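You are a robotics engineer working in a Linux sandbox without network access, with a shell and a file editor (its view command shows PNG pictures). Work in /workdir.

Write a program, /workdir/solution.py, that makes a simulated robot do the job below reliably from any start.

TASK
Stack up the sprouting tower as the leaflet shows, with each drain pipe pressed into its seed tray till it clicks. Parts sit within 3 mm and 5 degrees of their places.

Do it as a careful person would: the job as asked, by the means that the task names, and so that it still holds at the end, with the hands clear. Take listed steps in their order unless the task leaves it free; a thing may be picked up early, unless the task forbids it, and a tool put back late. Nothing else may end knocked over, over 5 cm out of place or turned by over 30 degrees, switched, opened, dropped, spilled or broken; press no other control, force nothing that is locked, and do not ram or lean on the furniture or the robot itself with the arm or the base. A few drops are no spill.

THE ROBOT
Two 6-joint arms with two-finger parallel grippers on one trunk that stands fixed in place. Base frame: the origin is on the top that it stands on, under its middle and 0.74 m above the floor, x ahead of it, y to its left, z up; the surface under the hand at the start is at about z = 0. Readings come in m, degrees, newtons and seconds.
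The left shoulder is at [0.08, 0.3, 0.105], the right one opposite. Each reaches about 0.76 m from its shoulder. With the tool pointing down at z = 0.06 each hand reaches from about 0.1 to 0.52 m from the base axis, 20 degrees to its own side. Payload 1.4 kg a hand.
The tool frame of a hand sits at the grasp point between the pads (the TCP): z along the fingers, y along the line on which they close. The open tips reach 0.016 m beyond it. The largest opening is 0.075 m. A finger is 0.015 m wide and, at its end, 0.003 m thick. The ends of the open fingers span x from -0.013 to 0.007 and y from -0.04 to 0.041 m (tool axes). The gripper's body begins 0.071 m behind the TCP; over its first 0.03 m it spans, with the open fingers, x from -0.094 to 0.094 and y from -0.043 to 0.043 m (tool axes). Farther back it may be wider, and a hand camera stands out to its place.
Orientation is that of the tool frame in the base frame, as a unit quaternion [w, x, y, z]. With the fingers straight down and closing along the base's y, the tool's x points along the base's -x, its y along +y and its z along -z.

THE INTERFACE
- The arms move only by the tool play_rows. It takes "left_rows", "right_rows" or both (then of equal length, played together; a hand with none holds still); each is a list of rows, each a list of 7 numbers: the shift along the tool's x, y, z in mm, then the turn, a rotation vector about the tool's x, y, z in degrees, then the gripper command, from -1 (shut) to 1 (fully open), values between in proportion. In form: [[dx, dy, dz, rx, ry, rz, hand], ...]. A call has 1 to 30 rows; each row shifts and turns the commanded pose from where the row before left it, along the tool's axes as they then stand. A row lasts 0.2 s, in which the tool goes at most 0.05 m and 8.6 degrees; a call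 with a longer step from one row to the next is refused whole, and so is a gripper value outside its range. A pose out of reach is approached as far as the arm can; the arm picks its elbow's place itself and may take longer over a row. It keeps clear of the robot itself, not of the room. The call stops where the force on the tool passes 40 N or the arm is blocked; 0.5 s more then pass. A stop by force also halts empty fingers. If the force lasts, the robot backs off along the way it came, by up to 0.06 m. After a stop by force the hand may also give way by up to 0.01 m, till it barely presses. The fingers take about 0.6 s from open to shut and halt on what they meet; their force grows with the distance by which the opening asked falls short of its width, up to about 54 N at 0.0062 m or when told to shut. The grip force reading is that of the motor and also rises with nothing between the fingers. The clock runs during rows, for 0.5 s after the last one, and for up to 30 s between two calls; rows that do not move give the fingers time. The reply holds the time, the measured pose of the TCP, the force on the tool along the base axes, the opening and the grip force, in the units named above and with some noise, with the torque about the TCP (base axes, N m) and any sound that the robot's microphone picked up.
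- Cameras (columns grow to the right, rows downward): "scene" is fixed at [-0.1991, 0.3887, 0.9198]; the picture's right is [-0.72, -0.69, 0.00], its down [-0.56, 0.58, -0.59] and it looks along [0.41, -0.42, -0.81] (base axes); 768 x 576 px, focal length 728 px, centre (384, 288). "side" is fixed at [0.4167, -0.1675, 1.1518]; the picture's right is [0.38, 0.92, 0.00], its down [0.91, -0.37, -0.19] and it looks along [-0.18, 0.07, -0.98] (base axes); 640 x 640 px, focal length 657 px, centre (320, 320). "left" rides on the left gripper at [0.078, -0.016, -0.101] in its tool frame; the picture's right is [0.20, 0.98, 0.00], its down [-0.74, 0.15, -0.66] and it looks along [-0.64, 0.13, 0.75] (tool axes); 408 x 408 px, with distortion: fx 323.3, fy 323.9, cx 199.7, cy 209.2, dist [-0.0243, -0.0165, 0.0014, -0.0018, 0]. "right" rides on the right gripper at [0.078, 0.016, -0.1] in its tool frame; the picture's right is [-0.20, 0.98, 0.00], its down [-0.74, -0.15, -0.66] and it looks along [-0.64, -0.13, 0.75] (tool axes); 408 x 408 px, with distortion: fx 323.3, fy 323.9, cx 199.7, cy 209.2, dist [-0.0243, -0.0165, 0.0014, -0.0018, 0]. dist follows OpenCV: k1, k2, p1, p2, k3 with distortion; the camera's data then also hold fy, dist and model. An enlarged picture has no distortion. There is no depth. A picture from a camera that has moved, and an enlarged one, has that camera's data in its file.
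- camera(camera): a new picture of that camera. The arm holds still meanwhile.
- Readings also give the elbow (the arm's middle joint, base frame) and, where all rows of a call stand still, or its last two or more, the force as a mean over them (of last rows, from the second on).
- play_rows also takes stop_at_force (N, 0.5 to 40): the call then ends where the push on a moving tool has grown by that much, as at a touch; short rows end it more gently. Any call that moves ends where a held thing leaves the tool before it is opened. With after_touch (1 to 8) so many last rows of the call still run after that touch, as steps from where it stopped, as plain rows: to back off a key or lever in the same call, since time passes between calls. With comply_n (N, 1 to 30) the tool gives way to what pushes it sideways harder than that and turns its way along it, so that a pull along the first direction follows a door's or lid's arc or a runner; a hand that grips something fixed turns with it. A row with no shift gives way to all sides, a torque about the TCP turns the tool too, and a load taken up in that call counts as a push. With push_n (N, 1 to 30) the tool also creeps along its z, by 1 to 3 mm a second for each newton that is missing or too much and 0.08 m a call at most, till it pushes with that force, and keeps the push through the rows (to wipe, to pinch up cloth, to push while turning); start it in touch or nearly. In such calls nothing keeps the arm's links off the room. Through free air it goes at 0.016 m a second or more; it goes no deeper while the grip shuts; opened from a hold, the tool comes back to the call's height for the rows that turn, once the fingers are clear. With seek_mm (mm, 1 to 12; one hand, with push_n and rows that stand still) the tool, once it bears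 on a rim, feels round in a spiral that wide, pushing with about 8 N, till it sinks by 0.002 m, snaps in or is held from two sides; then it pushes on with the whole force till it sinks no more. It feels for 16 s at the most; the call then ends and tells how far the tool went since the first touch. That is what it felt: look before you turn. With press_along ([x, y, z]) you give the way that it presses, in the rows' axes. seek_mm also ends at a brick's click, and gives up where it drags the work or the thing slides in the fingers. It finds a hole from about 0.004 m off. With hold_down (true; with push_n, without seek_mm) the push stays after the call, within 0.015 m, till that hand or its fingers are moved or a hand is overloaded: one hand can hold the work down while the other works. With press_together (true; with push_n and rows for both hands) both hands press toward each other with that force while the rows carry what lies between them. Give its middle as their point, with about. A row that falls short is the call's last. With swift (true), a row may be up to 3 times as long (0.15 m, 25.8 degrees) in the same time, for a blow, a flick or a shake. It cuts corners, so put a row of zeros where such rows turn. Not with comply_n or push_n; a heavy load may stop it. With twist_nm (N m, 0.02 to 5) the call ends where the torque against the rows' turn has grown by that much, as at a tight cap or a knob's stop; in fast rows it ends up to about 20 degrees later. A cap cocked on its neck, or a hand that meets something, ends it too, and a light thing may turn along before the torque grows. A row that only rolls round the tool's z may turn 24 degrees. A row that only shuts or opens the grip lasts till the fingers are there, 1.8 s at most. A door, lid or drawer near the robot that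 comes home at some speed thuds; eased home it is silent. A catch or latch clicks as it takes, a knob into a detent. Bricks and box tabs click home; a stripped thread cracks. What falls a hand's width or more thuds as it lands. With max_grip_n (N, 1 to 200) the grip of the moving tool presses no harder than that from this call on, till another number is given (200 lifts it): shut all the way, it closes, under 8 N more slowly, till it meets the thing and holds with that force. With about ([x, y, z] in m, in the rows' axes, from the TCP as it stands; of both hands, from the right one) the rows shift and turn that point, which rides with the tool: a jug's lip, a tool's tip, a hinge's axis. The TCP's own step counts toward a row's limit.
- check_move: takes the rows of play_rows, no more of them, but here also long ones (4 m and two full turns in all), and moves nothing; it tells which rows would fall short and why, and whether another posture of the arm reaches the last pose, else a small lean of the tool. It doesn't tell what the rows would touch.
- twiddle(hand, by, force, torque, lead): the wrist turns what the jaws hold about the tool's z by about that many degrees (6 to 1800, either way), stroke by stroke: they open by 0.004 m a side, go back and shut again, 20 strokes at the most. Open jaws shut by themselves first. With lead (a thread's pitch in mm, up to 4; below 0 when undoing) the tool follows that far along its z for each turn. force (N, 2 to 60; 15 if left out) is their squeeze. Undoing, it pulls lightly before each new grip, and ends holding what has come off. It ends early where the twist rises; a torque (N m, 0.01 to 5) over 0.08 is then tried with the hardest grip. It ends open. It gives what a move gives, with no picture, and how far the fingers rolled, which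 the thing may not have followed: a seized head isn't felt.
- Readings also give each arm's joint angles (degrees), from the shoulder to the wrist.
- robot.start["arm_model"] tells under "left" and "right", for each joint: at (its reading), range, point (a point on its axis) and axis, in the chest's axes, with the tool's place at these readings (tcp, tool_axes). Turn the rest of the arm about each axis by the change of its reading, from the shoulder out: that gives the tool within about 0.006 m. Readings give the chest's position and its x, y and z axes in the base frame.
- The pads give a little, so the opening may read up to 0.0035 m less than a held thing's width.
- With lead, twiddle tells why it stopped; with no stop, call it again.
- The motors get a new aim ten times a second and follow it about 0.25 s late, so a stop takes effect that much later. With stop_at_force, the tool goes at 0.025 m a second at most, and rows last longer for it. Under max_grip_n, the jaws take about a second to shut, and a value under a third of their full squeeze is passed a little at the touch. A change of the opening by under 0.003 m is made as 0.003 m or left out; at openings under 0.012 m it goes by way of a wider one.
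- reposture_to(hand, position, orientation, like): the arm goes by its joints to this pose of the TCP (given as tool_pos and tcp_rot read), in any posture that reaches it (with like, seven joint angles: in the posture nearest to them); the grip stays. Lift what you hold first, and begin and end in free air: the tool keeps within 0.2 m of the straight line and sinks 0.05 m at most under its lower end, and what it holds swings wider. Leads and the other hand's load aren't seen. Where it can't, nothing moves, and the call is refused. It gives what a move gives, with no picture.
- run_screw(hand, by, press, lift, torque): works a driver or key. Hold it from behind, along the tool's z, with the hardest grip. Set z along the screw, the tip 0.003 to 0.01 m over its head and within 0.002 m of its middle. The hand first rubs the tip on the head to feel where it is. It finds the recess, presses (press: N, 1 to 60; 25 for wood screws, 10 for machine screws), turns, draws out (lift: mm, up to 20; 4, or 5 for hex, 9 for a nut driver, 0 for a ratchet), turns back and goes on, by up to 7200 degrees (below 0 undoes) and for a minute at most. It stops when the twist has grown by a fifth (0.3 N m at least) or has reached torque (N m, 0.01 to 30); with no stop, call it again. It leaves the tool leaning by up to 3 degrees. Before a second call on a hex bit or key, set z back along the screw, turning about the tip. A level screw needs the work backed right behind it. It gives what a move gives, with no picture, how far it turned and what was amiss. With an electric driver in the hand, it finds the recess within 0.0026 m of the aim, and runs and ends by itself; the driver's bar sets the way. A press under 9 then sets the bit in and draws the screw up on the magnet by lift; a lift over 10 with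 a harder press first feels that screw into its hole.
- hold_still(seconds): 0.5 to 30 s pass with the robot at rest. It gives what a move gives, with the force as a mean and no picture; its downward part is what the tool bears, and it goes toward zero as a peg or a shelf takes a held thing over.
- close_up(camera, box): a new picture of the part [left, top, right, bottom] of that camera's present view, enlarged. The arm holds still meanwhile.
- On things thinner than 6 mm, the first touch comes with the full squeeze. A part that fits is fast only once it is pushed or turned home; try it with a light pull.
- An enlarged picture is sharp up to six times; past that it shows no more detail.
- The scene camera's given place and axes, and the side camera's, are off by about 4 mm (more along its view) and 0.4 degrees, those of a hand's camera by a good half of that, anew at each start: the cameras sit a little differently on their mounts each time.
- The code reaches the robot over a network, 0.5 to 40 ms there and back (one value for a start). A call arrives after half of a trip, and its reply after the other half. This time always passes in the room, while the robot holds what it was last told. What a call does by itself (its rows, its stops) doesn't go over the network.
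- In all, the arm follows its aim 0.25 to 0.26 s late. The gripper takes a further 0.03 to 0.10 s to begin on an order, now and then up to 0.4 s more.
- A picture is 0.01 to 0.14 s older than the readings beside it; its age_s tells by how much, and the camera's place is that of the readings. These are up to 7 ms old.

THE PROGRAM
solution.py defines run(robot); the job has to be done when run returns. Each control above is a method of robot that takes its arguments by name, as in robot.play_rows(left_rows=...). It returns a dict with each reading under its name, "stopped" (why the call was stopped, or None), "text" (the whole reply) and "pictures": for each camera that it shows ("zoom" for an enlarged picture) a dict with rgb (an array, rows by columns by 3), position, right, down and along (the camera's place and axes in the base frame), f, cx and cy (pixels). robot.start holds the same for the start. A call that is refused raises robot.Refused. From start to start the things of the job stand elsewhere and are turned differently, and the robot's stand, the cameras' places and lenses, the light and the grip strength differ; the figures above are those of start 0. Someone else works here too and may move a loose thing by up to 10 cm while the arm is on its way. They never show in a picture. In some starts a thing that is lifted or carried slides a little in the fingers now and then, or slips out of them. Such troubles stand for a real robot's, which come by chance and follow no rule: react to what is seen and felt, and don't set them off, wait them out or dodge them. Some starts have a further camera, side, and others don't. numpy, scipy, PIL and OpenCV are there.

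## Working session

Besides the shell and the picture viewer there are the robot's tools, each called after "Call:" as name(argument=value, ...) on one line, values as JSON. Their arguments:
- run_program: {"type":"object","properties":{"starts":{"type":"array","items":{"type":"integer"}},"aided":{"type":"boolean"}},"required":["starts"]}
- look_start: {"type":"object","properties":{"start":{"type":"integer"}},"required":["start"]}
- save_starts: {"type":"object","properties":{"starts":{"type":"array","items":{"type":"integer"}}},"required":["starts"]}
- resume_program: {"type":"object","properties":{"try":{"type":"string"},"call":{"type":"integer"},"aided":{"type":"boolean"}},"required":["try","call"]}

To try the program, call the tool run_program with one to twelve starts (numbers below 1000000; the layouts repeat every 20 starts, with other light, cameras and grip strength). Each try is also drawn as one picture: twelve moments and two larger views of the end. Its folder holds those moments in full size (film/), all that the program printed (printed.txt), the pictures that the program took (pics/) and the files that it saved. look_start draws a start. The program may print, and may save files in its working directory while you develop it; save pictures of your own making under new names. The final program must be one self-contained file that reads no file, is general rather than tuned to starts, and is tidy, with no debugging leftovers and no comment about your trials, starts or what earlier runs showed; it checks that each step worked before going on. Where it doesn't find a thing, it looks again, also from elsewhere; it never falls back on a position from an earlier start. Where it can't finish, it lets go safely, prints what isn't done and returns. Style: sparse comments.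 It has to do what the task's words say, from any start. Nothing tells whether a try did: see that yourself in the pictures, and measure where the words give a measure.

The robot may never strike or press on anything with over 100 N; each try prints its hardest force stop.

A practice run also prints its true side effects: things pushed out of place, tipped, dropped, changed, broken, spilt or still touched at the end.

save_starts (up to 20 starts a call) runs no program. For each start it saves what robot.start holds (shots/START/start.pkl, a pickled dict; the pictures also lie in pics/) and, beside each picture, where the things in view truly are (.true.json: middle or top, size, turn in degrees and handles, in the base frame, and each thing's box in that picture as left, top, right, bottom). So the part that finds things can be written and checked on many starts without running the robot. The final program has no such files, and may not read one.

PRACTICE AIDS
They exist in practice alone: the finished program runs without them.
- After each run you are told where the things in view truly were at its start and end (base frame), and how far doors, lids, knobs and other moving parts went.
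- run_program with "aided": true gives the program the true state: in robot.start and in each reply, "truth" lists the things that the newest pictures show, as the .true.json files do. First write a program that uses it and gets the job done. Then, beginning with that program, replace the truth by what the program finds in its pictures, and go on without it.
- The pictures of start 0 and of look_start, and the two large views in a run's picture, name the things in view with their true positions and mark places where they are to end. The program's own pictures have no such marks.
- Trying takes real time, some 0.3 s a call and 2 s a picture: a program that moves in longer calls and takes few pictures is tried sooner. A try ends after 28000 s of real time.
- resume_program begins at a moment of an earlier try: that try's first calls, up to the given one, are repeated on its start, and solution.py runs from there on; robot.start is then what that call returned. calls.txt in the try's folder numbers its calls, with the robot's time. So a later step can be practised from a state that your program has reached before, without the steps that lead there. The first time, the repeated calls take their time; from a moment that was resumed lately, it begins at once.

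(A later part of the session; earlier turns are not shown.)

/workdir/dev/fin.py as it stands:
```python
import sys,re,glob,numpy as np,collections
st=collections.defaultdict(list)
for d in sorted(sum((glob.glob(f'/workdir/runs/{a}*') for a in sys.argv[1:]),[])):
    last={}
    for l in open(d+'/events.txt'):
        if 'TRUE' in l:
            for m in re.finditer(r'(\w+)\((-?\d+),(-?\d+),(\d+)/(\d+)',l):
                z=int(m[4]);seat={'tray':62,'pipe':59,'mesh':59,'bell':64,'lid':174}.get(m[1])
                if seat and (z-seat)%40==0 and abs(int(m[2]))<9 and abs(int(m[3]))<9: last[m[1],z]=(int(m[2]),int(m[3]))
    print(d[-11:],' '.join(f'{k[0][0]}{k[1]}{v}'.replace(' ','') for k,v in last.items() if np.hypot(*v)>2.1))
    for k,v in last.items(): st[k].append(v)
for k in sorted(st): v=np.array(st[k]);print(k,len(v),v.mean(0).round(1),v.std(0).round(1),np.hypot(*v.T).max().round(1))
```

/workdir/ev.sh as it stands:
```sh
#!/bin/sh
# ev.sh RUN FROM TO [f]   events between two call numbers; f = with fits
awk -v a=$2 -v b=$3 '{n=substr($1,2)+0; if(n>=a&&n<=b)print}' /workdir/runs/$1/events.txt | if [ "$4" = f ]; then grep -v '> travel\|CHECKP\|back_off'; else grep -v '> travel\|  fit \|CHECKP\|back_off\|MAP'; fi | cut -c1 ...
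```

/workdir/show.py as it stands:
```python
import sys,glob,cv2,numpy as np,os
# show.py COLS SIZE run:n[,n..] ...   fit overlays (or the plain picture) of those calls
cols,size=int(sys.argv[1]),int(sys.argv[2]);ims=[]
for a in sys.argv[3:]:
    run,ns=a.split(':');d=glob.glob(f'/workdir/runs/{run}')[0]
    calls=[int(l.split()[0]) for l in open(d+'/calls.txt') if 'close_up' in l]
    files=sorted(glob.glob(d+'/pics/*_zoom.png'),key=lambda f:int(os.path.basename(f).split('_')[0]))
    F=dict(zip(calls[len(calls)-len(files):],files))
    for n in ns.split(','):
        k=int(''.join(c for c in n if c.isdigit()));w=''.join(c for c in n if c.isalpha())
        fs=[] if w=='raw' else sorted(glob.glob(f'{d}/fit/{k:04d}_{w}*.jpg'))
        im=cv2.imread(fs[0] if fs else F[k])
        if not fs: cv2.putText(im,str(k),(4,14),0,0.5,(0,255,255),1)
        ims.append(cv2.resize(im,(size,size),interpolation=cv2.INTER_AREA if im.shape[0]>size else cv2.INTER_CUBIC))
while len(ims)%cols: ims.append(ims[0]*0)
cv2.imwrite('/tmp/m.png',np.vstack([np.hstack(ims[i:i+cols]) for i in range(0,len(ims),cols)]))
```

Call:
run_program(starts=[142,162,182,155,150,140,143,144,145,147,148,149], aided=true)

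```text
start 142: the program ran to its end; ended at 1129 s after 1058 calls; force stops 0; side effects: none; picture: runs/027_start142/film.png
truly, at the start (base frame, m): sprouter basin middle [0.267, -0.064, 0.023], turned -176.0 degrees; seed tray middle [0.263, 0.244, 0.032], turned 30.0 degrees; seed mesh middle [0.376, -0.213, 0.017], turned -13.0 degrees; siphon bell middle [0.21, 0.137, 0.022], turned -90.0 degrees; seed tray middle [0.447, 0.256, 0.031], turned 71.0 degrees; seed mesh middle [0.376, -0.434, 0.017], turned -139.0 degrees; siphon bell middle [0.21, 0.093, 0.022], turned -90.0 degrees; seed tray middle [0.387, 0.093, 0.032], turned -90.0 degrees; seed mesh middle [0.181, -0.39, 0.017], turned 104.0 degrees; siphon bell middle [0.21, 0.049, 0.022], turned -90.0 degrees; sprouter lid middle [0.234, -0.246, 0.024], turned -91.0 degrees; drain pipe middle [0.27, 0.137, 0.022], turned -90.0 degrees; drain pipe middle [0.276, 0.072, 0.015], turned 136.0 degrees; drain pipe middle [0.256, 0.015, 0.007], turned -94.0 degrees; sprouting tower mesh board middle [0.306, -0.319, 0.004], turned -91.0 degrees; sprouting tower tray board middle [0.315, 0.165, 0.009], turned -90.0 degrees
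truly, at the end (base frame, m): sprouter basin middle [0.267, -0.064, 0.023], turned -176.0 degrees; seed tray middle [0.266, -0.065, 0.062], turned 20.0 degrees; seed mesh middle [0.266, -0.066, 0.059], turned 26.0 degrees; siphon bell middle [0.266, -0.065, 0.144], turned -109.0 degrees; seed tray middle [0.266, -0.064, 0.142], turned 38.0 degrees; seed mesh middle [0.266, -0.064, 0.099], turned -68.0 degrees; siphon bell middle [0.265, -0.064, 0.104], turned -111.0 degrees; seed tray middle [0.266, -0.064, 0.102], turned -111.0 degrees; seed mesh middle [0.266, -0.064, 0.139], turned -136.0 degrees; siphon bell middle [0.266, -0.066, 0.064], turned -100.0 degrees; sprouter lid middle [0.265, -0.065, 0.174], turned -32.0 degrees; drain pipe middle [0.266, -0.064, 0.099], turned -112.0 degrees; drain pipe middle [0.266, -0.064, 0.139], turned 152.0 degrees; drain pipe middle [0.266, -0.065, 0.059], turned -42.0 degrees; address label middle [0.25, 0.59, 0.075], turned -90.0 degrees; label feeder middle [0.276, 0.59, 0.038], turned -90.0 degrees
[732] Setback: the pipe lies otherwise than thought
cpu 85

start 162: the program ran to its end; ended at 1264 s after 1184 calls; force stops 0; side effects: none; picture: runs/027_start162/film.png
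truly, at the start (base frame, m): sprouter basin middle [0.267, -0.064, 0.023], turned -176.0 degrees; seed tray middle [0.263, 0.244, 0.032], turned 30.0 degrees; seed mesh middle [0.376, -0.213, 0.017], turned -13.0 degrees; siphon bell middle [0.21, 0.137, 0.022], turned -90.0 degrees; seed tray middle [0.447, 0.256, 0.031], turned 71.0 degrees; seed mesh middle [0.376, -0.434, 0.017], turned -139.0 degrees; siphon bell middle [0.21, 0.093, 0.022], turned -90.0 degrees; seed tray middle [0.387, 0.093, 0.032], turned -90.0 degrees; seed mesh middle [0.181, -0.39, 0.017], turned 104.0 degrees; siphon bell middle [0.21, 0.049, 0.022], turned -90.0 degrees; sprouter lid middle [0.234, -0.246, 0.024], turned -91.0 degrees; drain pipe middle [0.27, 0.137, 0.022], turned -90.0 degrees; drain pipe middle [0.276, 0.072, 0.015], turned 136.0 degrees; drain pipe middle [0.256, 0.015, 0.007], turned -94.0 degrees; sprouting tower mesh board middle [0.306, -0.319, 0.004], turned -91.0 degrees; sprouting tower tray board middle [0.315, 0.165, 0.009], turned -90.0 degrees
truly, at the end (base frame, m): sprouter basin middle [0.267, -0.064, 0.023], turned -176.0 degrees; seed tray middle [0.266, -0.064, 0.062], turned 1.0 degrees; seed mesh middle [0.266, -0.063, 0.059], turned 24.0 degrees; siphon bell middle [0.265, -0.065, 0.144], turned -110.0 degrees; seed tray middle [0.266, -0.065, 0.142], turned 29.0 degrees; seed mesh middle [0.265, -0.064, 0.099], turned -69.0 degrees; siphon bell middle [0.265, -0.064, 0.104], turned -109.0 degrees; seed tray middle [0.266, -0.064, 0.102], turned -110.0 degrees; seed mesh middle [0.265, -0.065, 0.139], turned -136.0 degrees; siphon bell middle [0.266, -0.064, 0.064], turned -99.0 degrees; sprouter lid middle [0.266, -0.065, 0.174],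 turned -32.0 degrees; drain pipe middle [0.266, -0.064, 0.099], turned -98.0 degrees; drain pipe middle [0.266, -0.065, 0.139], turned -159.0 degrees; drain pipe middle [0.266, -0.064, 0.059], turned -4.0 degrees; sprouting tower mesh board middle [0.306, -0.319, 0.004], turned -91.0 degrees
[810] Setback: the pipe lies otherwise than thought
[819] Setback: the pipe lies otherwise than thought
[830] Setback: the pipe lies otherwise than thought
[854] Setback: the pipe can't be seen in the fingers
cpu 98

start 182: the program ran to its end; ended at 1159 s after 1094 calls; force stops 0; side effects: none; picture: runs/027_start182/film.png
truly, at the start (base frame, m): sprouter basin middle [0.267, -0.064, 0.023], turned -176.0 degrees; seed tray middle [0.263, 0.244, 0.032], turned 30.0 degrees; seed mesh middle [0.376, -0.213, 0.017], turned -13.0 degrees; siphon bell middle [0.21, 0.137, 0.022], turned -90.0 degrees; seed tray middle [0.447, 0.256, 0.031], turned 71.0 degrees; seed mesh middle [0.376, -0.434, 0.017], turned -139.0 degrees; siphon bell middle [0.21, 0.093, 0.022], turned -90.0 degrees; seed tray middle [0.387, 0.093, 0.032], turned -90.0 degrees; seed mesh middle [0.181, -0.39, 0.017], turned 104.0 degrees; siphon bell middle [0.21, 0.049, 0.022], turned -90.0 degrees; sprouter lid middle [0.234, -0.246, 0.024], turned -91.0 degrees; drain pipe middle [0.27, 0.137, 0.022], turned -90.0 degrees; drain pipe middle [0.276, 0.072, 0.015], turned 136.0 degrees; drain pipe middle [0.256, 0.015, 0.007], turned -94.0 degrees; sprouting tower mesh board middle [0.306, -0.319, 0.004], turned -91.0 degrees; sprouting tower tray board middle [0.315, 0.165, 0.009], turned -90.0 degrees
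truly, at the end (base frame, m): sprouter basin middle [0.267, -0.064, 0.023], turned -176.0 degrees; seed tray middle [0.264, -0.063, 0.102], turned 21.0 degrees; seed mesh middle [0.265, -0.064, 0.059], turned 27.0 degrees; siphon bell middle [0.264, -0.064, 0.144], turned -111.0 degrees; seed tray middle [0.264, -0.063, 0.142], turned 38.0 degrees; seed mesh middle [0.265, -0.062, 0.099], turned -68.0 degrees; siphon bell middle [0.264, -0.062, 0.104], turned -111.0 degrees; seed tray middle [0.265, -0.064, 0.062], turned -110.0 degrees; seed mesh middle [0.264, -0.063, 0.139], turned -136.0 degrees; siphon bell middle [0.265, -0.064, 0.064], turned -100.0 degrees; sprouter lid middle [0.265, -0.064, 0.174], turned -30.0 degrees; drain pipe middle [0.264, -0.063, 0.099], turned -99.0 degrees; drain pipe middle [0.264, -0.063, 0.139], turned -162.0 degrees; drain pipe middle [0.265, -0.064, 0.059], turned -4.0 degrees; address label middle [0.25, 0.59, 0.075], turned -90.0 degrees; label feeder middle [0.276, 0.59, 0.038], turned -90.0 degrees
[51] Setback: the pipe lies otherwise than thought
[64] Setback: the pipe lies otherwise than thought
[142] Setback: the tray is not where it was
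cpu 103

start 155: the program ran to its end; ended at 1289 s after 1190 calls; force stops 0; side effects: none; picture: runs/027_start155/film.png
truly, at the start (base frame, m): sprouter basin middle [0.359, -0.114, 0.023], turned -86.0 degrees; seed tray middle [0.245, 0.228, 0.03], turned -174.0 degrees; seed mesh middle [0.437, -0.303, 0.017], turned -90.0 degrees; siphon bell middle [0.286, 0.135, 0.022], turned -173.0 degrees; seed tray middle [0.444, 0.254, 0.032], turned -105.0 degrees; seed mesh middle [0.509, -0.457, 0.016], turned 77.0 degrees; siphon bell middle [0.212, 0.041, 0.013], turned -90.0 degrees; seed tray middle [0.437, 0.043, 0.032], turned -90.0 degrees; seed mesh middle [0.234, -0.473, 0.017], turned 90.0 degrees; siphon bell middle [0.214, -0.001, 0.013], turned -90.0 degrees; sprouter lid middle [0.259, -0.276, 0.024], turned 60.0 degrees; drain pipe middle [0.345, 0.075, 0.015], turned -26.0 degrees; drain pipe middle [0.448, 0.124, 0.015], turned -51.0 degrees; drain pipe middle [0.397, 0.157, 0.015], turned 74.0 degrees; sprouting tower mesh board middle [0.365, -0.375, 0.004], turned -90.0 degrees; sprouting tower tray board middle [0.365, 0.115, 0.009], turned -90.0 degrees
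truly, at the end (base frame, m): sprouter basin middle [0.359, -0.114, 0.023], turned -86.0 degrees; seed tray middle [0.359, -0.115, 0.062], turned 136.0 degrees; seed mesh middle [0.359, -0.114, 0.099], turned -60.0 degrees; siphon bell middle [0.358, -0.115, 0.064], turned 158.0 degrees; seed tray middle [0.36, -0.114, 0.142], turned 133.0 degrees; seed mesh middle [0.36, -0.114, 0.139], turned 128.0 degrees; siphon bell middle [0.36, -0.114, 0.144], turned 112.0 degrees; seed tray middle [0.359, -0.115, 0.102], turned -120.0 degrees; seed mesh middle [0.359, -0.114, 0.059], turned 170.0 degrees; siphon bell middle [0.359, -0.114, 0.104], turned -42.0 degrees; sprouter lid middle [0.359, -0.114, 0.174], turned 100.0 degrees; drain pipe middle [0.36, -0.114, 0.139], turned 116.0 degrees; drain pipe middle [0.359, -0.115, 0.099], turned 44.0 degrees; drain pipe middle [0.359, -0.115, 0.059], turned 160.0 degrees; sprouting tower mesh board middle [0.365, -0.375, 0.004], turned -90.0 degrees; label feeder middle [0.326, 0.54, 0.038], turned -90.0 degrees
[821] Setback: the pipe is not where it was
cpu 80

start 150: the program ran to its end; ended at 1114 s after 1056 calls; force stops 0; side effects: none; picture: runs/027_start150/film.png
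truly, at the start (base frame, m): sprouter basin middle [0.321, -0.118, 0.023], turned 58.0 degrees; seed tray middle [0.232, 0.251, 0.029], turned -159.0 degrees; seed mesh middle [0.437, -0.303, 0.017], turned -90.0 degrees; siphon bell middle [0.276, 0.11, 0.022], turned -133.0 degrees; seed tray middle [0.492, 0.23, 0.029], turned 133.0 degrees; seed mesh middle [0.488, -0.491, 0.017], turned 162.0 degrees; siphon bell middle [0.26, 0.043, 0.022], turned -90.0 degrees; seed tray middle [0.437, 0.043, 0.032], turned -90.0 degrees; seed mesh middle [0.283, -0.504, 0.017], turned 38.0 degrees; siphon bell middle [0.26, -0.001, 0.022], turned -90.0 degrees; sprouter lid middle [0.245, -0.335, 0.024], turned 60.0 degrees; drain pipe middle [0.295, 0.058, 0.015], turned -121.0 degrees; drain pipe middle [0.339, 0.045, 0.015], turned -38.0 degrees; drain pipe middle [0.219, 0.156, 0.012], turned 172.0 degrees; sprouting tower mesh board middle [0.365, -0.375, 0.004], turned -90.0 degrees; sprouting tower tray board middle [0.365, 0.115, 0.009], turned -90.0 degrees
truly, at the end (base frame, m): sprouter basin middle [0.321, -0.118, 0.023], turned 58.0 degrees; seed tray middle [0.321, -0.119, 0.062], turned 161.0 degrees; seed mesh middle [0.323, -0.117, 0.099], turned -50.0 degrees; siphon bell middle [0.322, -0.118, 0.144], turned -154.0 degrees; seed tray middle [0.323, -0.119, 0.142], turned 21.0 degrees; seed mesh middle [0.323, -0.118, 0.139], turned -128.0 degrees; siphon bell middle [0.322, -0.118, 0.104], turned -109.0 degrees; seed tray middle [0.322, -0.118, 0.102], turned -121.0 degrees; seed mesh middle [0.32, -0.119, 0.059], turned 118.0 degrees; siphon bell middle [0.32, -0.119, 0.064], turned -98.0 degrees; sprouter lid middle [0.324, -0.119, 0.174],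 turned 130.0 degrees; drain pipe middle [0.322, -0.118, 0.099], turned 50.0 degrees; drain pipe middle [0.323, -0.119, 0.139], turned -42.0 degrees; drain pipe middle [0.321, -0.119, 0.059], turned -90.0 degrees; address label middle [0.3, 0.54, 0.075], turned -90.0 degrees; berry jam jar middle [0.179, 0.535, 0.022], turned -81.0 degrees
[604] Setback: the pipe lies otherwise than thought
[722] Setback: the pipe lies otherwise than thought
cpu 82

start 140: the program ran to its end; ended at 1028 s after 973 calls; force stops 0; side effects: none; picture: runs/027_start140/film.png
truly, at the start (base frame, m): sprouter basin middle [0.261, -0.133, 0.023], turned -29.0 degrees; seed tray middle [0.245, 0.259, 0.031], turned 52.0 degrees; seed mesh middle [0.387, -0.303, 0.017], turned -90.0 degrees; siphon bell middle [0.191, 0.123, 0.022], turned -147.0 degrees; seed tray middle [0.452, 0.25, 0.029], turned 93.0 degrees; seed mesh middle [0.382, -0.492, 0.017], turned -115.0 degrees; siphon bell middle [0.214, 0.073, 0.022], turned -138.0 degrees; seed tray middle [0.387, 0.043, 0.032], turned -90.0 degrees; seed mesh middle [0.172, -0.484, 0.016], turned -130.0 degrees; siphon bell middle [0.434, 0.133, 0.022], turned 91.0 degrees; sprouter lid middle [0.243, -0.303, 0.024], turned -90.0 degrees; drain pipe middle [0.21, 0.029, 0.015], turned -40.0 degrees; drain pipe middle [0.356, 0.153, 0.015], turned -44.0 degrees; drain pipe middle [0.306, 0.014, 0.015], turned -38.0 degrees; sprouting tower mesh board middle [0.315, -0.375, 0.004], turned -90.0 degrees; sprouting tower tray board middle [0.315, 0.115, 0.009], turned -90.0 degrees
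truly, at the end (base frame, m): sprouter basin middle [0.261, -0.133, 0.023], turned -29.0 degrees; seed tray middle [0.261, -0.134, 0.062], turned 14.0 degrees; seed mesh middle [0.261, -0.133, 0.059], turned -50.0 degrees; siphon bell middle [0.261, -0.132, 0.104], turned -178.0 degrees; seed tray middle [0.261, -0.133, 0.142], turned 45.0 degrees; seed mesh middle [0.26, -0.134, 0.139], turned -46.0 degrees; siphon bell middle [0.26, -0.133, 0.064], turned -167.0 degrees; seed tray middle [0.261, -0.133, 0.102], turned -100.0 degrees; seed mesh middle [0.26, -0.132, 0.099], turned -21.0 degrees; siphon bell middle [0.261, -0.134, 0.144], turned 86.0 degrees; sprouter lid middle [0.261, -0.133, 0.174], turned -20.0 degrees; drain pipe middle [0.261, -0.133, 0.099], turned 168.0 degrees; drain pipe middle [0.261, -0.133, 0.139], turned -75.0 degrees; drain pipe middle [0.261, -0.134, 0.059], turned 165.0 degrees; address label middle [0.25, 0.54, 0.075], turned -90.0 degrees; sprouting tower mesh board middle [0.315, -0.375, 0.004], turned -90.0 degrees
cpu 65

start 143: the program ran to its end; ended at 976 s after 938 calls; force stops 0; side effects: none; picture: runs/027_start143/film.png
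truly, at the start (base frame, m): sprouter basin middle [0.282, -0.119, 0.023], turned -101.0 degrees; seed tray middle [0.314, 0.204, 0.032], turned -178.0 degrees; seed mesh middle [0.437, -0.303, 0.017], turned -90.0 degrees; siphon bell middle [0.26, 0.087, 0.022], turned -90.0 degrees; seed tray middle [0.477, 0.237, 0.03], turned -8.0 degrees; seed mesh middle [0.454, -0.462, 0.017], turned 86.0 degrees; siphon bell middle [0.26, 0.043, 0.022], turned -90.0 degrees; seed tray middle [0.437, 0.043, 0.032], turned -90.0 degrees; seed mesh middle [0.261, -0.457, 0.017], turned 107.0 degrees; siphon bell middle [0.26, -0.001, 0.022], turned -90.0 degrees; sprouter lid middle [0.222, -0.303, 0.023], turned -163.0 degrees; drain pipe middle [0.32, 0.087, 0.022], turned -90.0 degrees; drain pipe middle [0.411, 0.139, 0.015], turned 32.0 degrees; drain pipe middle [0.355, -0.064, 0.008], turned 90.0 degrees; sprouting tower mesh board middle [0.365, -0.375, 0.004], turned -90.0 degrees; sprouting tower tray board middle [0.365, 0.115, 0.009], turned -90.0 degrees
truly, at the end (base frame, m): sprouter basin middle [0.282, -0.119, 0.023], turned -101.0 degrees; seed tray middle [0.282, -0.12, 0.062], turned 171.0 degrees; seed mesh middle [0.281, -0.12, 0.099], turned -50.0 degrees; siphon bell middle [0.281, -0.12, 0.144], turned -111.0 degrees; seed tray middle [0.282, -0.12, 0.142], turned -58.0 degrees; seed mesh middle [0.281, -0.12, 0.139], turned 147.0 degrees; siphon bell middle [0.281, -0.12, 0.104], turned -110.0 degrees; seed tray middle [0.281, -0.12, 0.102], turned -110.0 degrees; seed mesh middle [0.282, -0.119, 0.059], turned -173.0 degrees; siphon bell middle [0.282, -0.12, 0.064], turned -110.0 degrees; sprouter lid middle [0.283, -0.119, 0.174], turned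 -83.0 degrees; drain pipe middle [0.282, -0.12, 0.059], turned -121.0 degrees; drain pipe middle [0.282, -0.12, 0.139], turned 33.0 degrees; drain pipe middle [0.281, -0.12, 0.099], turned -12.0 degrees; address label middle [0.3, 0.54, 0.075], turned -90.0 degrees; label feeder middle [0.326, 0.54, 0.038], turned -90.0 degrees
cpu 70

start 144: the program ran to its end; ended at 1066 s after 1056 calls; force stops 0; side effects: none; picture: runs/027_start144/film.png
truly, at the start (base frame, m): sprouter basin middle [0.318, -0.132, 0.023], turned -29.0 degrees; seed tray middle [0.306, 0.222, 0.032], turned -174.0 degrees; seed mesh middle [0.397, -0.296, 0.017], turned -88.0 degrees; siphon bell middle [0.26, 0.087, 0.022], turned -90.0 degrees; seed tray middle [0.49, 0.214, 0.03], turned -62.0 degrees; seed mesh middle [0.423, -0.475, 0.017], turned -58.0 degrees; siphon bell middle [0.26, 0.043, 0.022], turned -90.0 degrees; seed tray middle [0.437, 0.043, 0.032], turned -90.0 degrees; seed mesh middle [0.248, -0.514, 0.016], turned 83.0 degrees; siphon bell middle [0.26, -0.001, 0.022], turned -90.0 degrees; sprouter lid middle [0.236, -0.324, 0.024], turned -162.0 degrees; drain pipe middle [0.222, 0.051, 0.01], turned 151.0 degrees; drain pipe middle [0.335, 0.133, 0.015], turned 131.0 degrees; drain pipe middle [0.32, -0.001, 0.022], turned -90.0 degrees; sprouting tower mesh board middle [0.327, -0.37, 0.004], turned -88.0 degrees; sprouting tower tray board middle [0.365, 0.115, 0.009], turned -90.0 degrees
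truly, at the end (base frame, m): sprouter basin middle [0.318, -0.132, 0.023], turned -29.0 degrees; seed tray middle [0.319, -0.132, 0.062], turned 145.0 degrees; seed mesh middle [0.318, -0.133, 0.059], turned -59.0 degrees; siphon bell middle [0.318, -0.131, 0.144], turned -115.0 degrees; seed tray middle [0.318, -0.131, 0.142], turned -160.0 degrees; seed mesh middle [0.318, -0.131, 0.139], turned -8.0 degrees; siphon bell middle [0.319, -0.131, 0.104], turned -120.0 degrees; seed tray middle [0.319, -0.131, 0.102], turned -110.0 degrees; seed mesh middle [0.32, -0.13, 0.099], turned 163.0 degrees; siphon bell middle [0.319, -0.132, 0.064], turned -119.0 degrees; sprouter lid middle [0.318, -0.131, 0.174], turned -162.0 degrees; drain pipe middle [0.318, -0.131, 0.139], turned -60.0 degrees; drain pipe middle [0.319, -0.131, 0.099], turned 134.0 degrees; drain pipe middle [0.319, -0.132, 0.059], turned -117.0 degrees; address label middle [0.3, 0.54, 0.075], turned -90.0 degrees; label feeder middle [0.326, 0.54, 0.038], turned -90.0 degrees
[725] Setback: the pipe can't be seen in the fingers
[730] Setback: the pipe can't be seen in the fingers
[735] Setback: the pipe can't be seen in the fingers
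[740] Setback: the pipe can't be seen in the fingers
cpu 73

start 145: the program ran to its end; ended at 1030 s after 1060 calls; force stops 0; side effects: none; picture: runs/027_start145/film.png
truly, at the start (base frame, m): sprouter basin middle [0.365, -0.12, 0.023], turned -42.0 degrees; seed tray middle [0.266, 0.244, 0.03], turned -78.0 degrees; seed mesh middle [0.407, -0.302, 0.017], turned -88.0 degrees; siphon bell middle [0.293, 0.105, 0.022], turned 75.0 degrees; seed tray middle [0.473, 0.193, 0.032], turned -96.0 degrees; seed mesh middle [0.461, -0.496, 0.017], turned 39.0 degrees; siphon bell middle [0.26, 0.043, 0.022], turned -90.0 degrees; seed tray middle [0.437, 0.043, 0.032], turned -90.0 degrees; seed mesh middle [0.266, -0.47, 0.017], turned 88.0 degrees; siphon bell middle [0.26, -0.001, 0.022], turned -90.0 degrees; sprouter lid middle [0.23, -0.315, 0.024], turned -12.0 degrees; drain pipe middle [0.337, 0.08, 0.015], turned -34.0 degrees; drain pipe middle [0.202, 0.153, 0.007], turned -117.0 degrees; drain pipe middle [0.348, 0.119, 0.015], turned -88.0 degrees; sprouting tower mesh board middle [0.338, -0.377, 0.004], turned -88.0 degrees; sprouting tower tray board middle [0.365, 0.115, 0.009], turned -90.0 degrees
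truly, at the end (base frame, m): sprouter basin middle [0.365, -0.12, 0.023], turned -42.0 degrees; seed tray middle [0.365, -0.121, 0.062], turned -118.0 degrees; seed mesh middle [0.366, -0.121, 0.059], turned -58.0 degrees; siphon bell middle [0.365, -0.12, 0.144], turned 55.0 degrees; seed tray middle [0.365, -0.12, 0.142], turned -125.0 degrees; seed mesh middle [0.365, -0.121, 0.139], turned 89.0 degrees; siphon bell middle [0.365, -0.12, 0.104], turned -118.0 degrees; seed tray middle [0.365, -0.12, 0.102], turned -120.0 degrees; seed mesh middle [0.366, -0.119, 0.099], turned 158.0 degrees; siphon bell middle [0.365, -0.121, 0.064], turned -120.0 degrees; sprouter lid middle [0.366, -0.121, 0.174], turned 58.0 degrees; drain pipe middle [0.365, -0.121, 0.059], turned 157.0 degrees; drain pipe middle [0.365, -0.12, 0.139], turned -155.0 degrees; drain pipe middle [0.365, -0.12, 0.099], turned 152.0 degrees; berry jam jar middle [0.179, 0.535, 0.022], turned -81.0 degrees; sprouting tower mesh board middle [0.338, -0.377, 0.004], turned -88.0 degrees
cpu 68

start 147: the program ran to its end; ended at 1045 s after 996 calls; force stops 0; side effects: none; picture: runs/027_start147/film.png
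truly, at the start (base frame, m): sprouter basin middle [0.339, -0.11, 0.023], turned -88.0 degrees; seed tray middle [0.27, 0.186, 0.032], turned -107.0 degrees; seed mesh middle [0.423, -0.293, 0.017], turned -87.0 degrees; siphon bell middle [0.26, 0.087, 0.022], turned -90.0 degrees; seed tray middle [0.476, 0.223, 0.03], turned -64.0 degrees; seed mesh middle [0.428, -0.467, 0.017], turned -91.0 degrees; siphon bell middle [0.26, 0.043, 0.022], turned -90.0 degrees; seed tray middle [0.437, 0.043, 0.032], turned -90.0 degrees; seed mesh middle [0.238, -0.491, 0.017], turned -104.0 degrees; siphon bell middle [0.196, 0.065, 0.013], turned 82.0 degrees; sprouter lid middle [0.28, -0.3, 0.024], turned -87.0 degrees; drain pipe middle [0.32, 0.087, 0.022], turned -90.0 degrees; drain pipe middle [0.337, 0.032, 0.015], turned -62.0 degrees; drain pipe middle [0.32, -0.001, 0.022], turned -90.0 degrees; sprouting tower mesh board middle [0.355, -0.368, 0.004], turned -87.0 degrees; sprouting tower tray board middle [0.365, 0.115, 0.009], turned -90.0 degrees
truly, at the end (base frame, m): sprouter basin middle [0.339, -0.11, 0.023], turned -88.0 degrees; seed tray middle [0.338, -0.111, 0.062], turned -147.0 degrees; seed mesh middle [0.339, -0.11, 0.099], turned -47.0 degrees; siphon bell middle [0.339, -0.111, 0.104], turned -110.0 degrees; seed tray middle [0.339, -0.109, 0.142], turned -136.0 degrees; seed mesh middle [0.338, -0.11, 0.139], turned -38.0 degrees; siphon bell middle [0.339, -0.111, 0.064], turned -120.0 degrees; seed tray middle [0.339, -0.11, 0.102], turned -122.0 degrees; seed mesh middle [0.339, -0.11, 0.059], turned -24.0 degrees; siphon bell middle [0.338, -0.11, 0.144], turned 89.0 degrees; sprouter lid middle [0.339, -0.11, 0.174], turned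 -57.0 degrees; drain pipe middle [0.339, -0.109, 0.139], turned -141.0 degrees; drain pipe middle [0.339, -0.11, 0.099], turned 72.0 degrees; drain pipe middle [0.338, -0.111, 0.059], turned -122.0 degrees; sprouting tower mesh board middle [0.355, -0.368, 0.004], turned -87.0 degrees
cpu 75

start 148: the program ran to its end; ended at 1179 s after 1174 calls; force stops 0; side effects: none; picture: runs/027_start148/film.png
truly, at the start (base frame, m): sprouter basin middle [0.344, -0.181, 0.023], turned -120.0 degrees; seed tray middle [0.263, 0.17, 0.031], turned -56.0 degrees; seed mesh middle [0.405, -0.387, 0.017], turned 64.0 degrees; siphon bell middle [0.392, 0.108, 0.022], turned 85.0 degrees; seed tray middle [0.508, 0.136, 0.031], turned -93.0 degrees; seed mesh middle [0.446, -0.547, 0.017], turned 143.0 degrees; siphon bell middle [0.26, -0.007, 0.022], turned -90.0 degrees; seed tray middle [0.437, -0.007, 0.032], turned -90.0 degrees; seed mesh middle [0.221, -0.56, 0.016], turned 18.0 degrees; siphon bell middle [0.233, -0.051, 0.022], turned -120.0 degrees; sprouter lid middle [0.238, -0.386, 0.024], turned -40.0 degrees; drain pipe middle [0.296, -0.032, 0.015], turned -172.0 degrees; drain pipe middle [0.209, -0.036, 0.007], turned -21.0 degrees; drain pipe middle [0.338, -0.033, 0.015], turned 179.0 degrees; sprouting tower mesh board middle [0.356, -0.436, 0.004], turned -90.0 degrees; label feeder middle [0.326, 0.49, 0.038], turned -90.0 degrees
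truly, at the end (base frame, m): sprouter basin middle [0.344, -0.181, 0.023], turned -120.0 degrees; seed tray middle [0.345, -0.181, 0.062], turned -127.0 degrees; seed mesh middle [0.344, -0.181, 0.099], turned 92.0 degrees; siphon bell middle [0.344, -0.182, 0.144], turned 55.0 degrees; seed tray middle [0.344, -0.182, 0.142], turned 159.0 degrees; seed mesh middle [0.343, -0.182, 0.139], turned -167.0 degrees; siphon bell middle [0.344, -0.181, 0.104], turned -120.0 degrees; seed tray middle [0.344, -0.181, 0.102], turned -113.0 degrees; seed mesh middle [0.344, -0.182, 0.059], turned 109.0 degrees; siphon bell middle [0.345, -0.181, 0.064], turned -150.0 degrees; sprouter lid middle [0.345, -0.183, 0.174], turned 20.0 degrees; drain pipe middle [0.345, -0.181, 0.059], turned -4.0 degrees; drain pipe middle [0.344, -0.181, 0.099], turned -111.0 degrees; drain pipe middle [0.344, -0.182, 0.139], turned 5.0 degrees; sprouting tower mesh board middle [0.356, -0.436, 0.004], turned -90.0 degrees; address label middle [0.3, 0.49, 0.075], turned -90.0 degrees
[95] Setback: the fingers did not get round the pipe
[109] Setback: the pipe lies otherwise than thought
[761] Setback: the tray lies otherwise than thought
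cpu 86

start 149: the program ran to its end; ended at 959 s after 963 calls; force stops 0; side effects: none; picture: runs/027_start149/film.png
truly, at the start (base frame, m): sprouter basin middle [0.328, -0.061, 0.023], turned -80.0 degrees; seed tray middle [0.224, 0.268, 0.029], turned -122.0 degrees; seed mesh middle [0.427, -0.239, 0.017], turned -89.0 degrees; siphon bell middle [0.26, 0.137, 0.022], turned -90.0 degrees; seed tray middle [0.444, 0.276, 0.032], turned -106.0 degrees; seed mesh middle [0.41, -0.433, 0.017], turned 7.0 degrees; siphon bell middle [0.233, 0.092, 0.022], turned -68.0 degrees; seed tray middle [0.437, 0.093, 0.032], turned -90.0 degrees; seed mesh middle [0.229, -0.43, 0.017], turned -122.0 degrees; siphon bell middle [0.267, 0.043, 0.022], turned 158.0 degrees; sprouter lid middle [0.283, -0.241, 0.024], turned -89.0 degrees; drain pipe middle [0.352, 0.11, 0.015], turned -111.0 degrees; drain pipe middle [0.32, 0.093, 0.022], turned -90.0 degrees; drain pipe middle [0.32, 0.049, 0.022], turned -90.0 degrees; sprouting tower mesh board middle [0.356, -0.312, 0.004], turned -89.0 degrees; sprouting tower tray board middle [0.365, 0.165, 0.009], turned -90.0 degrees
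truly, at the end (base frame, m): sprouter basin middle [0.328, -0.061, 0.023], turned -80.0 degrees; seed tray middle [0.328, -0.061, 0.062], turned -161.0 degrees; seed mesh middle [0.328, -0.062, 0.099], turned -59.0 degrees; siphon bell middle [0.329, -0.062, 0.144], turned -110.0 degrees; seed tray middle [0.329, -0.062, 0.142], turned 156.0 degrees; seed mesh middle [0.328, -0.061, 0.139], turned 64.0 degrees; siphon bell middle [0.328, -0.062, 0.104], turned -88.0 degrees; seed tray middle [0.328, -0.062, 0.102], turned -100.0 degrees; seed mesh middle [0.327, -0.061, 0.059], turned -42.0 degrees; siphon bell middle [0.327, -0.062, 0.064], turned 137.0 degrees; sprouter lid middle [0.329, -0.061, 0.174], turned -59.0 degrees; drain pipe middle [0.329, -0.062, 0.139], turned 116.0 degrees; drain pipe middle [0.328, -0.062, 0.099], turned -97.0 degrees; drain pipe middle [0.328, -0.061, 0.059], turned -121.0 degrees; label feeder middle [0.326, 0.59, 0.038], turned -90.0 degrees; sprouting tower mesh board middle [0.356, -0.312, 0.004], turned -89.0 degrees
cpu 67
```

```bash
cd /workdir && python3 dev/fin.py 027 | grep -v "18[0-9]\|17[9]\|21[0-9]" ; python3 dev/fin.py 027 | head -12; W=170 ./ev.sh 027_start144 700 760 f | grep -v "fit sight\|fit anchor" | head -70
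```

```text
27_start140 
27_start142 m59(-1,-2) b64(-1,-2) l174(-2,-1)
27_start144 m99(2,2)
27_start145 
27_start147 
27_start148 l174(1,-2)
27_start155 
('bell', 64) 12 [-0.5 -0.7] [0.9 0.6] 2.2
('bell', 104) 12 [-0.5  0.1] [1.2 0.9] 3.6
('bell', 144) 12 [-0.4 -0.4] [1.2 0.6] 3.0
('lid', 174) 12 [ 0.2 -0.4] [1.3 0.8] 3.2
('mesh', 59) 12 [-0.4 -0.4] [0.8 0.8] 2.2
('mesh', 99) 12 [-0.2  0.4] [1.3 1. ] 2.8
('mesh', 139) 12 [-0.6 -0.2] [1.3 0.7] 3.2
('pipe', 59) 12 [-0.2 -0.6] [0.8 0.5] 2.0
('pipe', 99) 12 [-0.3 -0.1] [1.  0.6] 3.2
('pipe', 139) 12 [-0.1 -0.2] [1.2 0.8] 3.2
('tray', 62) 12 [-0.2 -0.6] [0.8 0.5] 2.0
('tray', 102) 12 [-0.3 -0.1] [1.  0.6] 3.2
('tray', 142) 12 [-0.1 -0.2] [1.2 0.8] 3.2
27_start140 
27_start142 m59(-1,-2) b64(-1,-2) l174(-2,-1)
27_start143 m179(-1,-2)
27_start144 m99(2,2)
27_start145 
27_start147 
27_start148 l174(1,-2)
27_start149 t182(-6,-1)
27_start150 m99(2,1) t142(2,-1) t182(-4,2) p139(2,-1) l214(2,3) l174(3,-1)
27_start155 
27_start162 m139(-2,-1) t182(-5,-4) b144(-2,-1)
27_start182 t102(-3,1) p99(-3,1) m99(-2,2) b104(-3,2) t142(-3,1) p139(-3,1) m139(-3,1) b144(-3,0) l214(-6,-3)
[701 706s]     TRUE bell@[0.323 0.133 0.022]/0
[702 706s]      fit close_in pipe 0.78 n249 d0.22 moved [-1.  -0.7 -1.3] 0.6
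[712 712s]      fit close_in pipe 0.80 n249 d0.22 moved [-0.3 -0.4 -0. ] 0.4
[719 717s]     TRUE pipe@[0.221 0.05  0.009]/111
[722 719s]      fit close_in pipe 0.78 n247 d0.22 moved [ 0.1 -0.1  0. ] 0.7
[723 720s]     TRUE pipe@[0.222 0.058 0.021]/118
[725 722s]      fit check_load pipe 0.12 n196 d0.82 moved [ 1.3 -1.5  1.7] 1.3
[725 722s]      fit check_load pipe 0.17 n210 d0.59 moved [ 0.5 -0.4  7.5] 11.4
[725 722s]      fit check_load pipe 0.17 n211 d0.52 moved [-0.2  0.1  0.1] 0.4
[725 722s]      fit check_load pipe 0.25 n217 d0.52 moved [-3.1  1.4 10.7] 27.0
[725 722s]      fit check_load pipe 0.27 n220 d0.44 moved [0.  0.1 0.1] 0.5
[725 722s] Setback: the pipe can't be seen in the fingers
[725 722s] > survey (basin) <function Job.advanc
[727 722s] > hand_over left
[727 722s] > meeting left right
[727 722s] < meeting ([-13.312  10.503  97.414  44.903 -55.109  91.383] hold3 [0.026 0.002 0.013]) cpu 0.2
[730 729s]      fit check_load pipe 0.13 n199 d0.81 moved [ 1.7  1.9 -1. ] 1.3
[730 729s]      fit check_load pipe 0.24 n192 d0.68 moved [2.1 8.1 0.3] 3.1
[730 729s]      fit check_load pipe 0.26 n194 d0.54 moved [-0.1  0.2  0.6] 0.6
[730 729s]      fit check_load pipe 0.27 n194 d0.64 moved [1.9 8.4 1. ] 2.7
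[730 729s]      fit check_load pipe 0.27 n194 d0.54 moved [-0.   0.1  0.2] 0.5
[730 729s] Setback: the pipe can't be seen in the fingers
[730 729s] > survey (basin) <function Job.advanc
[732 729s] > hand_over left
[732 729s] > meeting left right
[732 729s] < meeting ([-40.879  15.481 105.831  50.821 -51.869  83.216] hold3 [ 0.026 -0.002  0.016]) cpu 0.4
[735 734s]      fit check_load pipe 0.08 n210 d0.89 moved [ 0.3 -0.4 -0. ] 0.5
[735 734s]      fit check_load pipe 0.18 n191 d0.75 moved [ 5.7  4.8 -0.6] 2.8
[735 734s]      fit check_load pipe 0.19 n191 d0.59 moved [0.1 0.3 0.4] 0.4
[735 734s]      fit check_load pipe 0.23 n194 d0.72 moved [6.4 6.7 3. ] 2.8
[735 734s]      fit check_load pipe 0.24 n194 d0.58 moved [0.  0.  0.2] 0.3
[735 734s] Setback: the pipe can't be seen in the fingers
[735 734s] > survey (basin) <function Job.advanc
[737 734s] > hand_over left
[737 734s] > meeting left right
[737 734s] < meeting ([-25.891  17.393  88.895  59.088 -48.152 109.304] hold3 [0.026 0.003 0.014]) cpu 0.3
[740 738s]      fit check_load pipe 0.10 n208 d0.88 moved [ 0.5 -0.1 -0.2] 1.0
[740 738s]      fit check_load pipe 0.22 n193 d0.66 moved [ 2.3  7.2 -0.6] 7.1
[740 738s]      fit check_load pipe 0.22 n193 d0.56 moved [0.  0.1 0.2] 0.6
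[740 738s]      fit check_load pipe 0.22 n192 d0.65 moved [ 2.2  7.  -1.5] 8.3
[740 738s]      fit check_load pipe 0.22 n193 d0.57 moved [0.  0.2 0.4] 0.5
[740 738s] Setback: the pipe can't be seen in the fingers
[740 738s] > survey (basin) <function Job.advanc
[742 738s] > set_down left
[742 738s] > resting_place left
[742 738s] < resting_place ([0.243 0.005 0.032] pipe@[0.249 0.014 0.016]/98,45) cpu 1.1
[745 753s]     TRUE pipe@[0.251 0.016 0.034]/98
[746 755s]     TRUE pipe@[0.252 0.015 0.025]/98
[747 758s]     TRUE pipe@[0.257 0.004 0.016]/99
[748 760s]     TRUE pipe@[0.256 0.006 0.015]/98
[748 760s] > survey (pipe) <function Job.advanc
[751 760s] > choose pipe
[751 760s] < choose (pipe@[0.253 0.009 0.015]/98,37 left hold16) cpu 0.1
[751 760s] > fetch pipe@[0.253 0.009 0.015]/98,37 left
[754 765s] > sight left pipe@[ 0.253 -0.003  0.015]/98,37
[756 765s] < sight pipe@[ 0.253 -0.003  0.019]/100,35 cpu 0.7
[757 766s] > close_in left pipe@[ 0.253 -0.003  0.019]/100,35
[759 769s]      fit close_in pipe 0.73 n251 d0.27 moved [ 1.5  2.  -0.3] 0.5
```

```bash
cd /workdir && for r in 182 150; do echo == $r; grep -a "stack\|inspect\|> place" runs/027_start$r/events.txt | grep -v "fit " | cut -c1-100 | paste - - - 2>/dev/null | head -0; grep -a "  stack\|inspect tray\|inspect lid\|TRUE.*tray([-0-9]*,[-0-9]*,\(62\|102\|142\)/\|CHECKPOINT add\|TRUE.*basin" runs/027_start$r/events.txt | grep -v " fit " | cut -c1-150; done
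```

```text
== 182
[40 44s] CHECKPOINT add 40
[171 256s]    stack 88 [0. 0. 0.]
[205 279s]     TRUE tray(-1,-1,62/0)
[207 281s]    inspect tray 0.75 1.1 0.1 0.2
[207 281s] CHECKPOINT add 207
[298 386s] CHECKPOINT add 298
[374 449s] CHECKPOINT add 374
[435 494s] CHECKPOINT add 435
[464 531s]    stack 181 [0.4 2.3 0. ]
[501 556s]     TRUE tray(-1,0,102/0)
[503 559s]    inspect tray 0.66 1.0 -0.4 0.5
[503 559s] CHECKPOINT add 503
[560 618s]     TRUE tray(-2,0,102/0) pipe(-2,0,99/1)
[565 622s] CHECKPOINT add 565
[639 686s] CHECKPOINT add 639
[707 738s] CHECKPOINT add 707
[765 832s]    stack 158 [ 1.1  1.3 -0. ]
[793 850s]     TRUE tray(-1,0,102/0) tray(0,2,145/1) mesh(0,1,99/0) bell(-1,1,104/0) pipe(-1,0,99/0)
[795 850s]     TRUE tray(-3,1,102/0) mesh(-2,0,59/0) tray(-4,1,142/0) mesh(-2,2,99/0) bell(-2,1,104/0) tray(-2,0,62/0) bell(-2,0,64/0) pipe(-3,1,99/0)
[797 853s]    inspect tray 0.70 1.3 -0.8 0.5
[797 853s] CHECKPOINT add 797
[879 954s]     TRUE tray(-4,2,142/0)
[884 959s] CHECKPOINT add 884
[969 1033s] CHECKPOINT add 969
[1039 1086s] CHECKPOINT add 1039
[1064 1121s]    stack 141 [ 2.1  0.7 -0.1]
[1086 1136s]     TRUE bell(-3,0,144/0) tray(-3,1,142/0) mesh(-3,1,139/0) lid(-2,1,175/1) pipe(-3,1,139/0)
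[1090 1139s]    inspect lid 0.79 0.4 -0.6 0.5
== 150
[37 33s] CHECKPOINT add 37
[68 90s]    stack 72 [ 0.  0. -0.]
[96 110s]     TRUE tray(0,0,62/0)
[98 112s]    inspect tray 0.73 0.5 0.5 0.1
[98 112s] CHECKPOINT add 98
[193 221s]     TRUE tray(0,-1,62/0)
[199 227s] CHECKPOINT add 199
[269 291s] CHECKPOINT add 269
[324 334s] CHECKPOINT add 324
[347 359s]     TRUE tray(-3,3,142/2)
[349 368s]     TRUE tray(-3,2,142/2)
[354 368s]    stack 165 [ 0.7 -0.1 -0. ]
[376 383s]     TRUE tray(1,0,102/0)
[378 386s]    inspect tray 0.68 1.0 -0.2 0.1
[378 386s] CHECKPOINT add 378
[461 484s] CHECKPOINT add 461
[542 550s] CHECKPOINT add 542
[594 592s] CHECKPOINT add 594
[667 700s]    stack 172 [-1.1  0.3 -0. ]
[701 723s]     TRUE tray(1,0,142/0)
[703 726s]    inspect tray 0.70 0.8 -0.6 0.1
[703 726s] CHECKPOINT add 703
[851 917s]     TRUE tray(2,-1,142/0) pipe(2,-1,139/1)
[855 920s] CHECKPOINT add 855
[936 992s] CHECKPOINT add 936
[1007 1046s] CHECKPOINT add 1007
[1032 1081s]    stack 201 [-0.1 -0.6  0. ]
[1052 1096s]    inspect lid 0.72 1.3 0.1 0.7
```

```bash
cd /workdir && python3 show.py 4 400 027_start144:722,725,725raw,730raw 027_start162:$(grep -a "fit check_load" runs/027_start162/events.txt | awk -F'[][ ]' '$2>=850 && $2<=860 {print $2}' | uniq | head -2 | sed 's/$/raw/' | paste -sd,) 027_start162:854; W=170 ./ev.sh 027_start162 795 860 | head -60
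```

```text
[795 816s]     TRUE tray(-1,-1,144/1)
[796 816s]    look 0.7 1.9 0.9
[797 817s]     TRUE tray(-1,-1,142/0)
[799 819s]    inspect tray 0.73 0.7 0.4 0.5
[799 819s] > survey (pipe) <function Job.advanc
[801 819s] > choose pipe
[801 819s] < choose (pipe@[0.276 0.071 0.015]/99,-141 left hold17) cpu 0.3
[801 819s] > fetch pipe@[0.276 0.071 0.015]/99,-141 left
[807 840s] > sight left pipe@[0.278 0.08  0.015]/99,-141
[809 840s] < sight pipe@[0.279 0.079 0.015]/100,-140 cpu 0.7
[810 840s] Setback: the pipe lies otherwise than thought
[810 840s] > survey (pipe) <function Job.advanc
[812 840s] > choose pipe
[812 840s] < choose (pipe@[0.276 0.071 0.015]/100,-140 left hold84) cpu 2.2
[812 840s] > fetch pipe@[0.276 0.071 0.015]/100,-140 left
[816 853s] > sight left pipe@[0.268 0.078 0.015]/100,-140
[818 853s] < sight pipe@[0.272 0.082 0.015]/97,-141 cpu 0.7
[819 853s] Setback: the pipe lies otherwise than thought
[819 853s] > survey (pipe) <function Job.advanc
[821 853s] > choose pipe
[821 853s] < choose (pipe@[0.276 0.071 0.015]/97,-141 right hold119) cpu 2.1
[821 853s] > fetch pipe@[0.276 0.071 0.015]/97,-141 right
[827 881s] > sight right pipe@[0.279 0.06  0.015]/97,-141
[829 881s] < sight pipe@[0.28  0.059 0.013]/97,-139 cpu 0.7
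[830 881s] Setback: the pipe lies otherwise than thought
[830 881s] > survey (pipe) <function Job.advanc
[832 881s] > choose pipe
[832 881s] < choose (pipe@[0.276 0.071 0.015]/97,-139 left hold76) cpu 2.5
[832 881s] > fetch pipe@[0.276 0.071 0.015]/97,-139 left
[838 906s] > sight left pipe@[0.273 0.081 0.015]/97,-139
[840 906s] < sight pipe@[0.274 0.082 0.015]/98,-140 cpu 0.7
[842 908s] > close_in left pipe@[0.274 0.082 0.015]/98,-140
[852 918s]     TRUE pipe@[0.274 0.07  0.021]/120
[854 920s] Setback: the pipe can't be seen in the fingers
[854 920s] > survey (basin) <function Job.advanc
[856 920s] > set_down left
[856 920s] > resting_place left
[856 920s] < resting_place ([0.336 0.21  0.032] pipe@[0.343 0.199 0.016]/98,60) cpu 1.9
[859 936s]     TRUE pipe@[0.338 0.209 0.036]/117
[860 938s]     TRUE pipe@[0.338 0.209 0.019]/117
```

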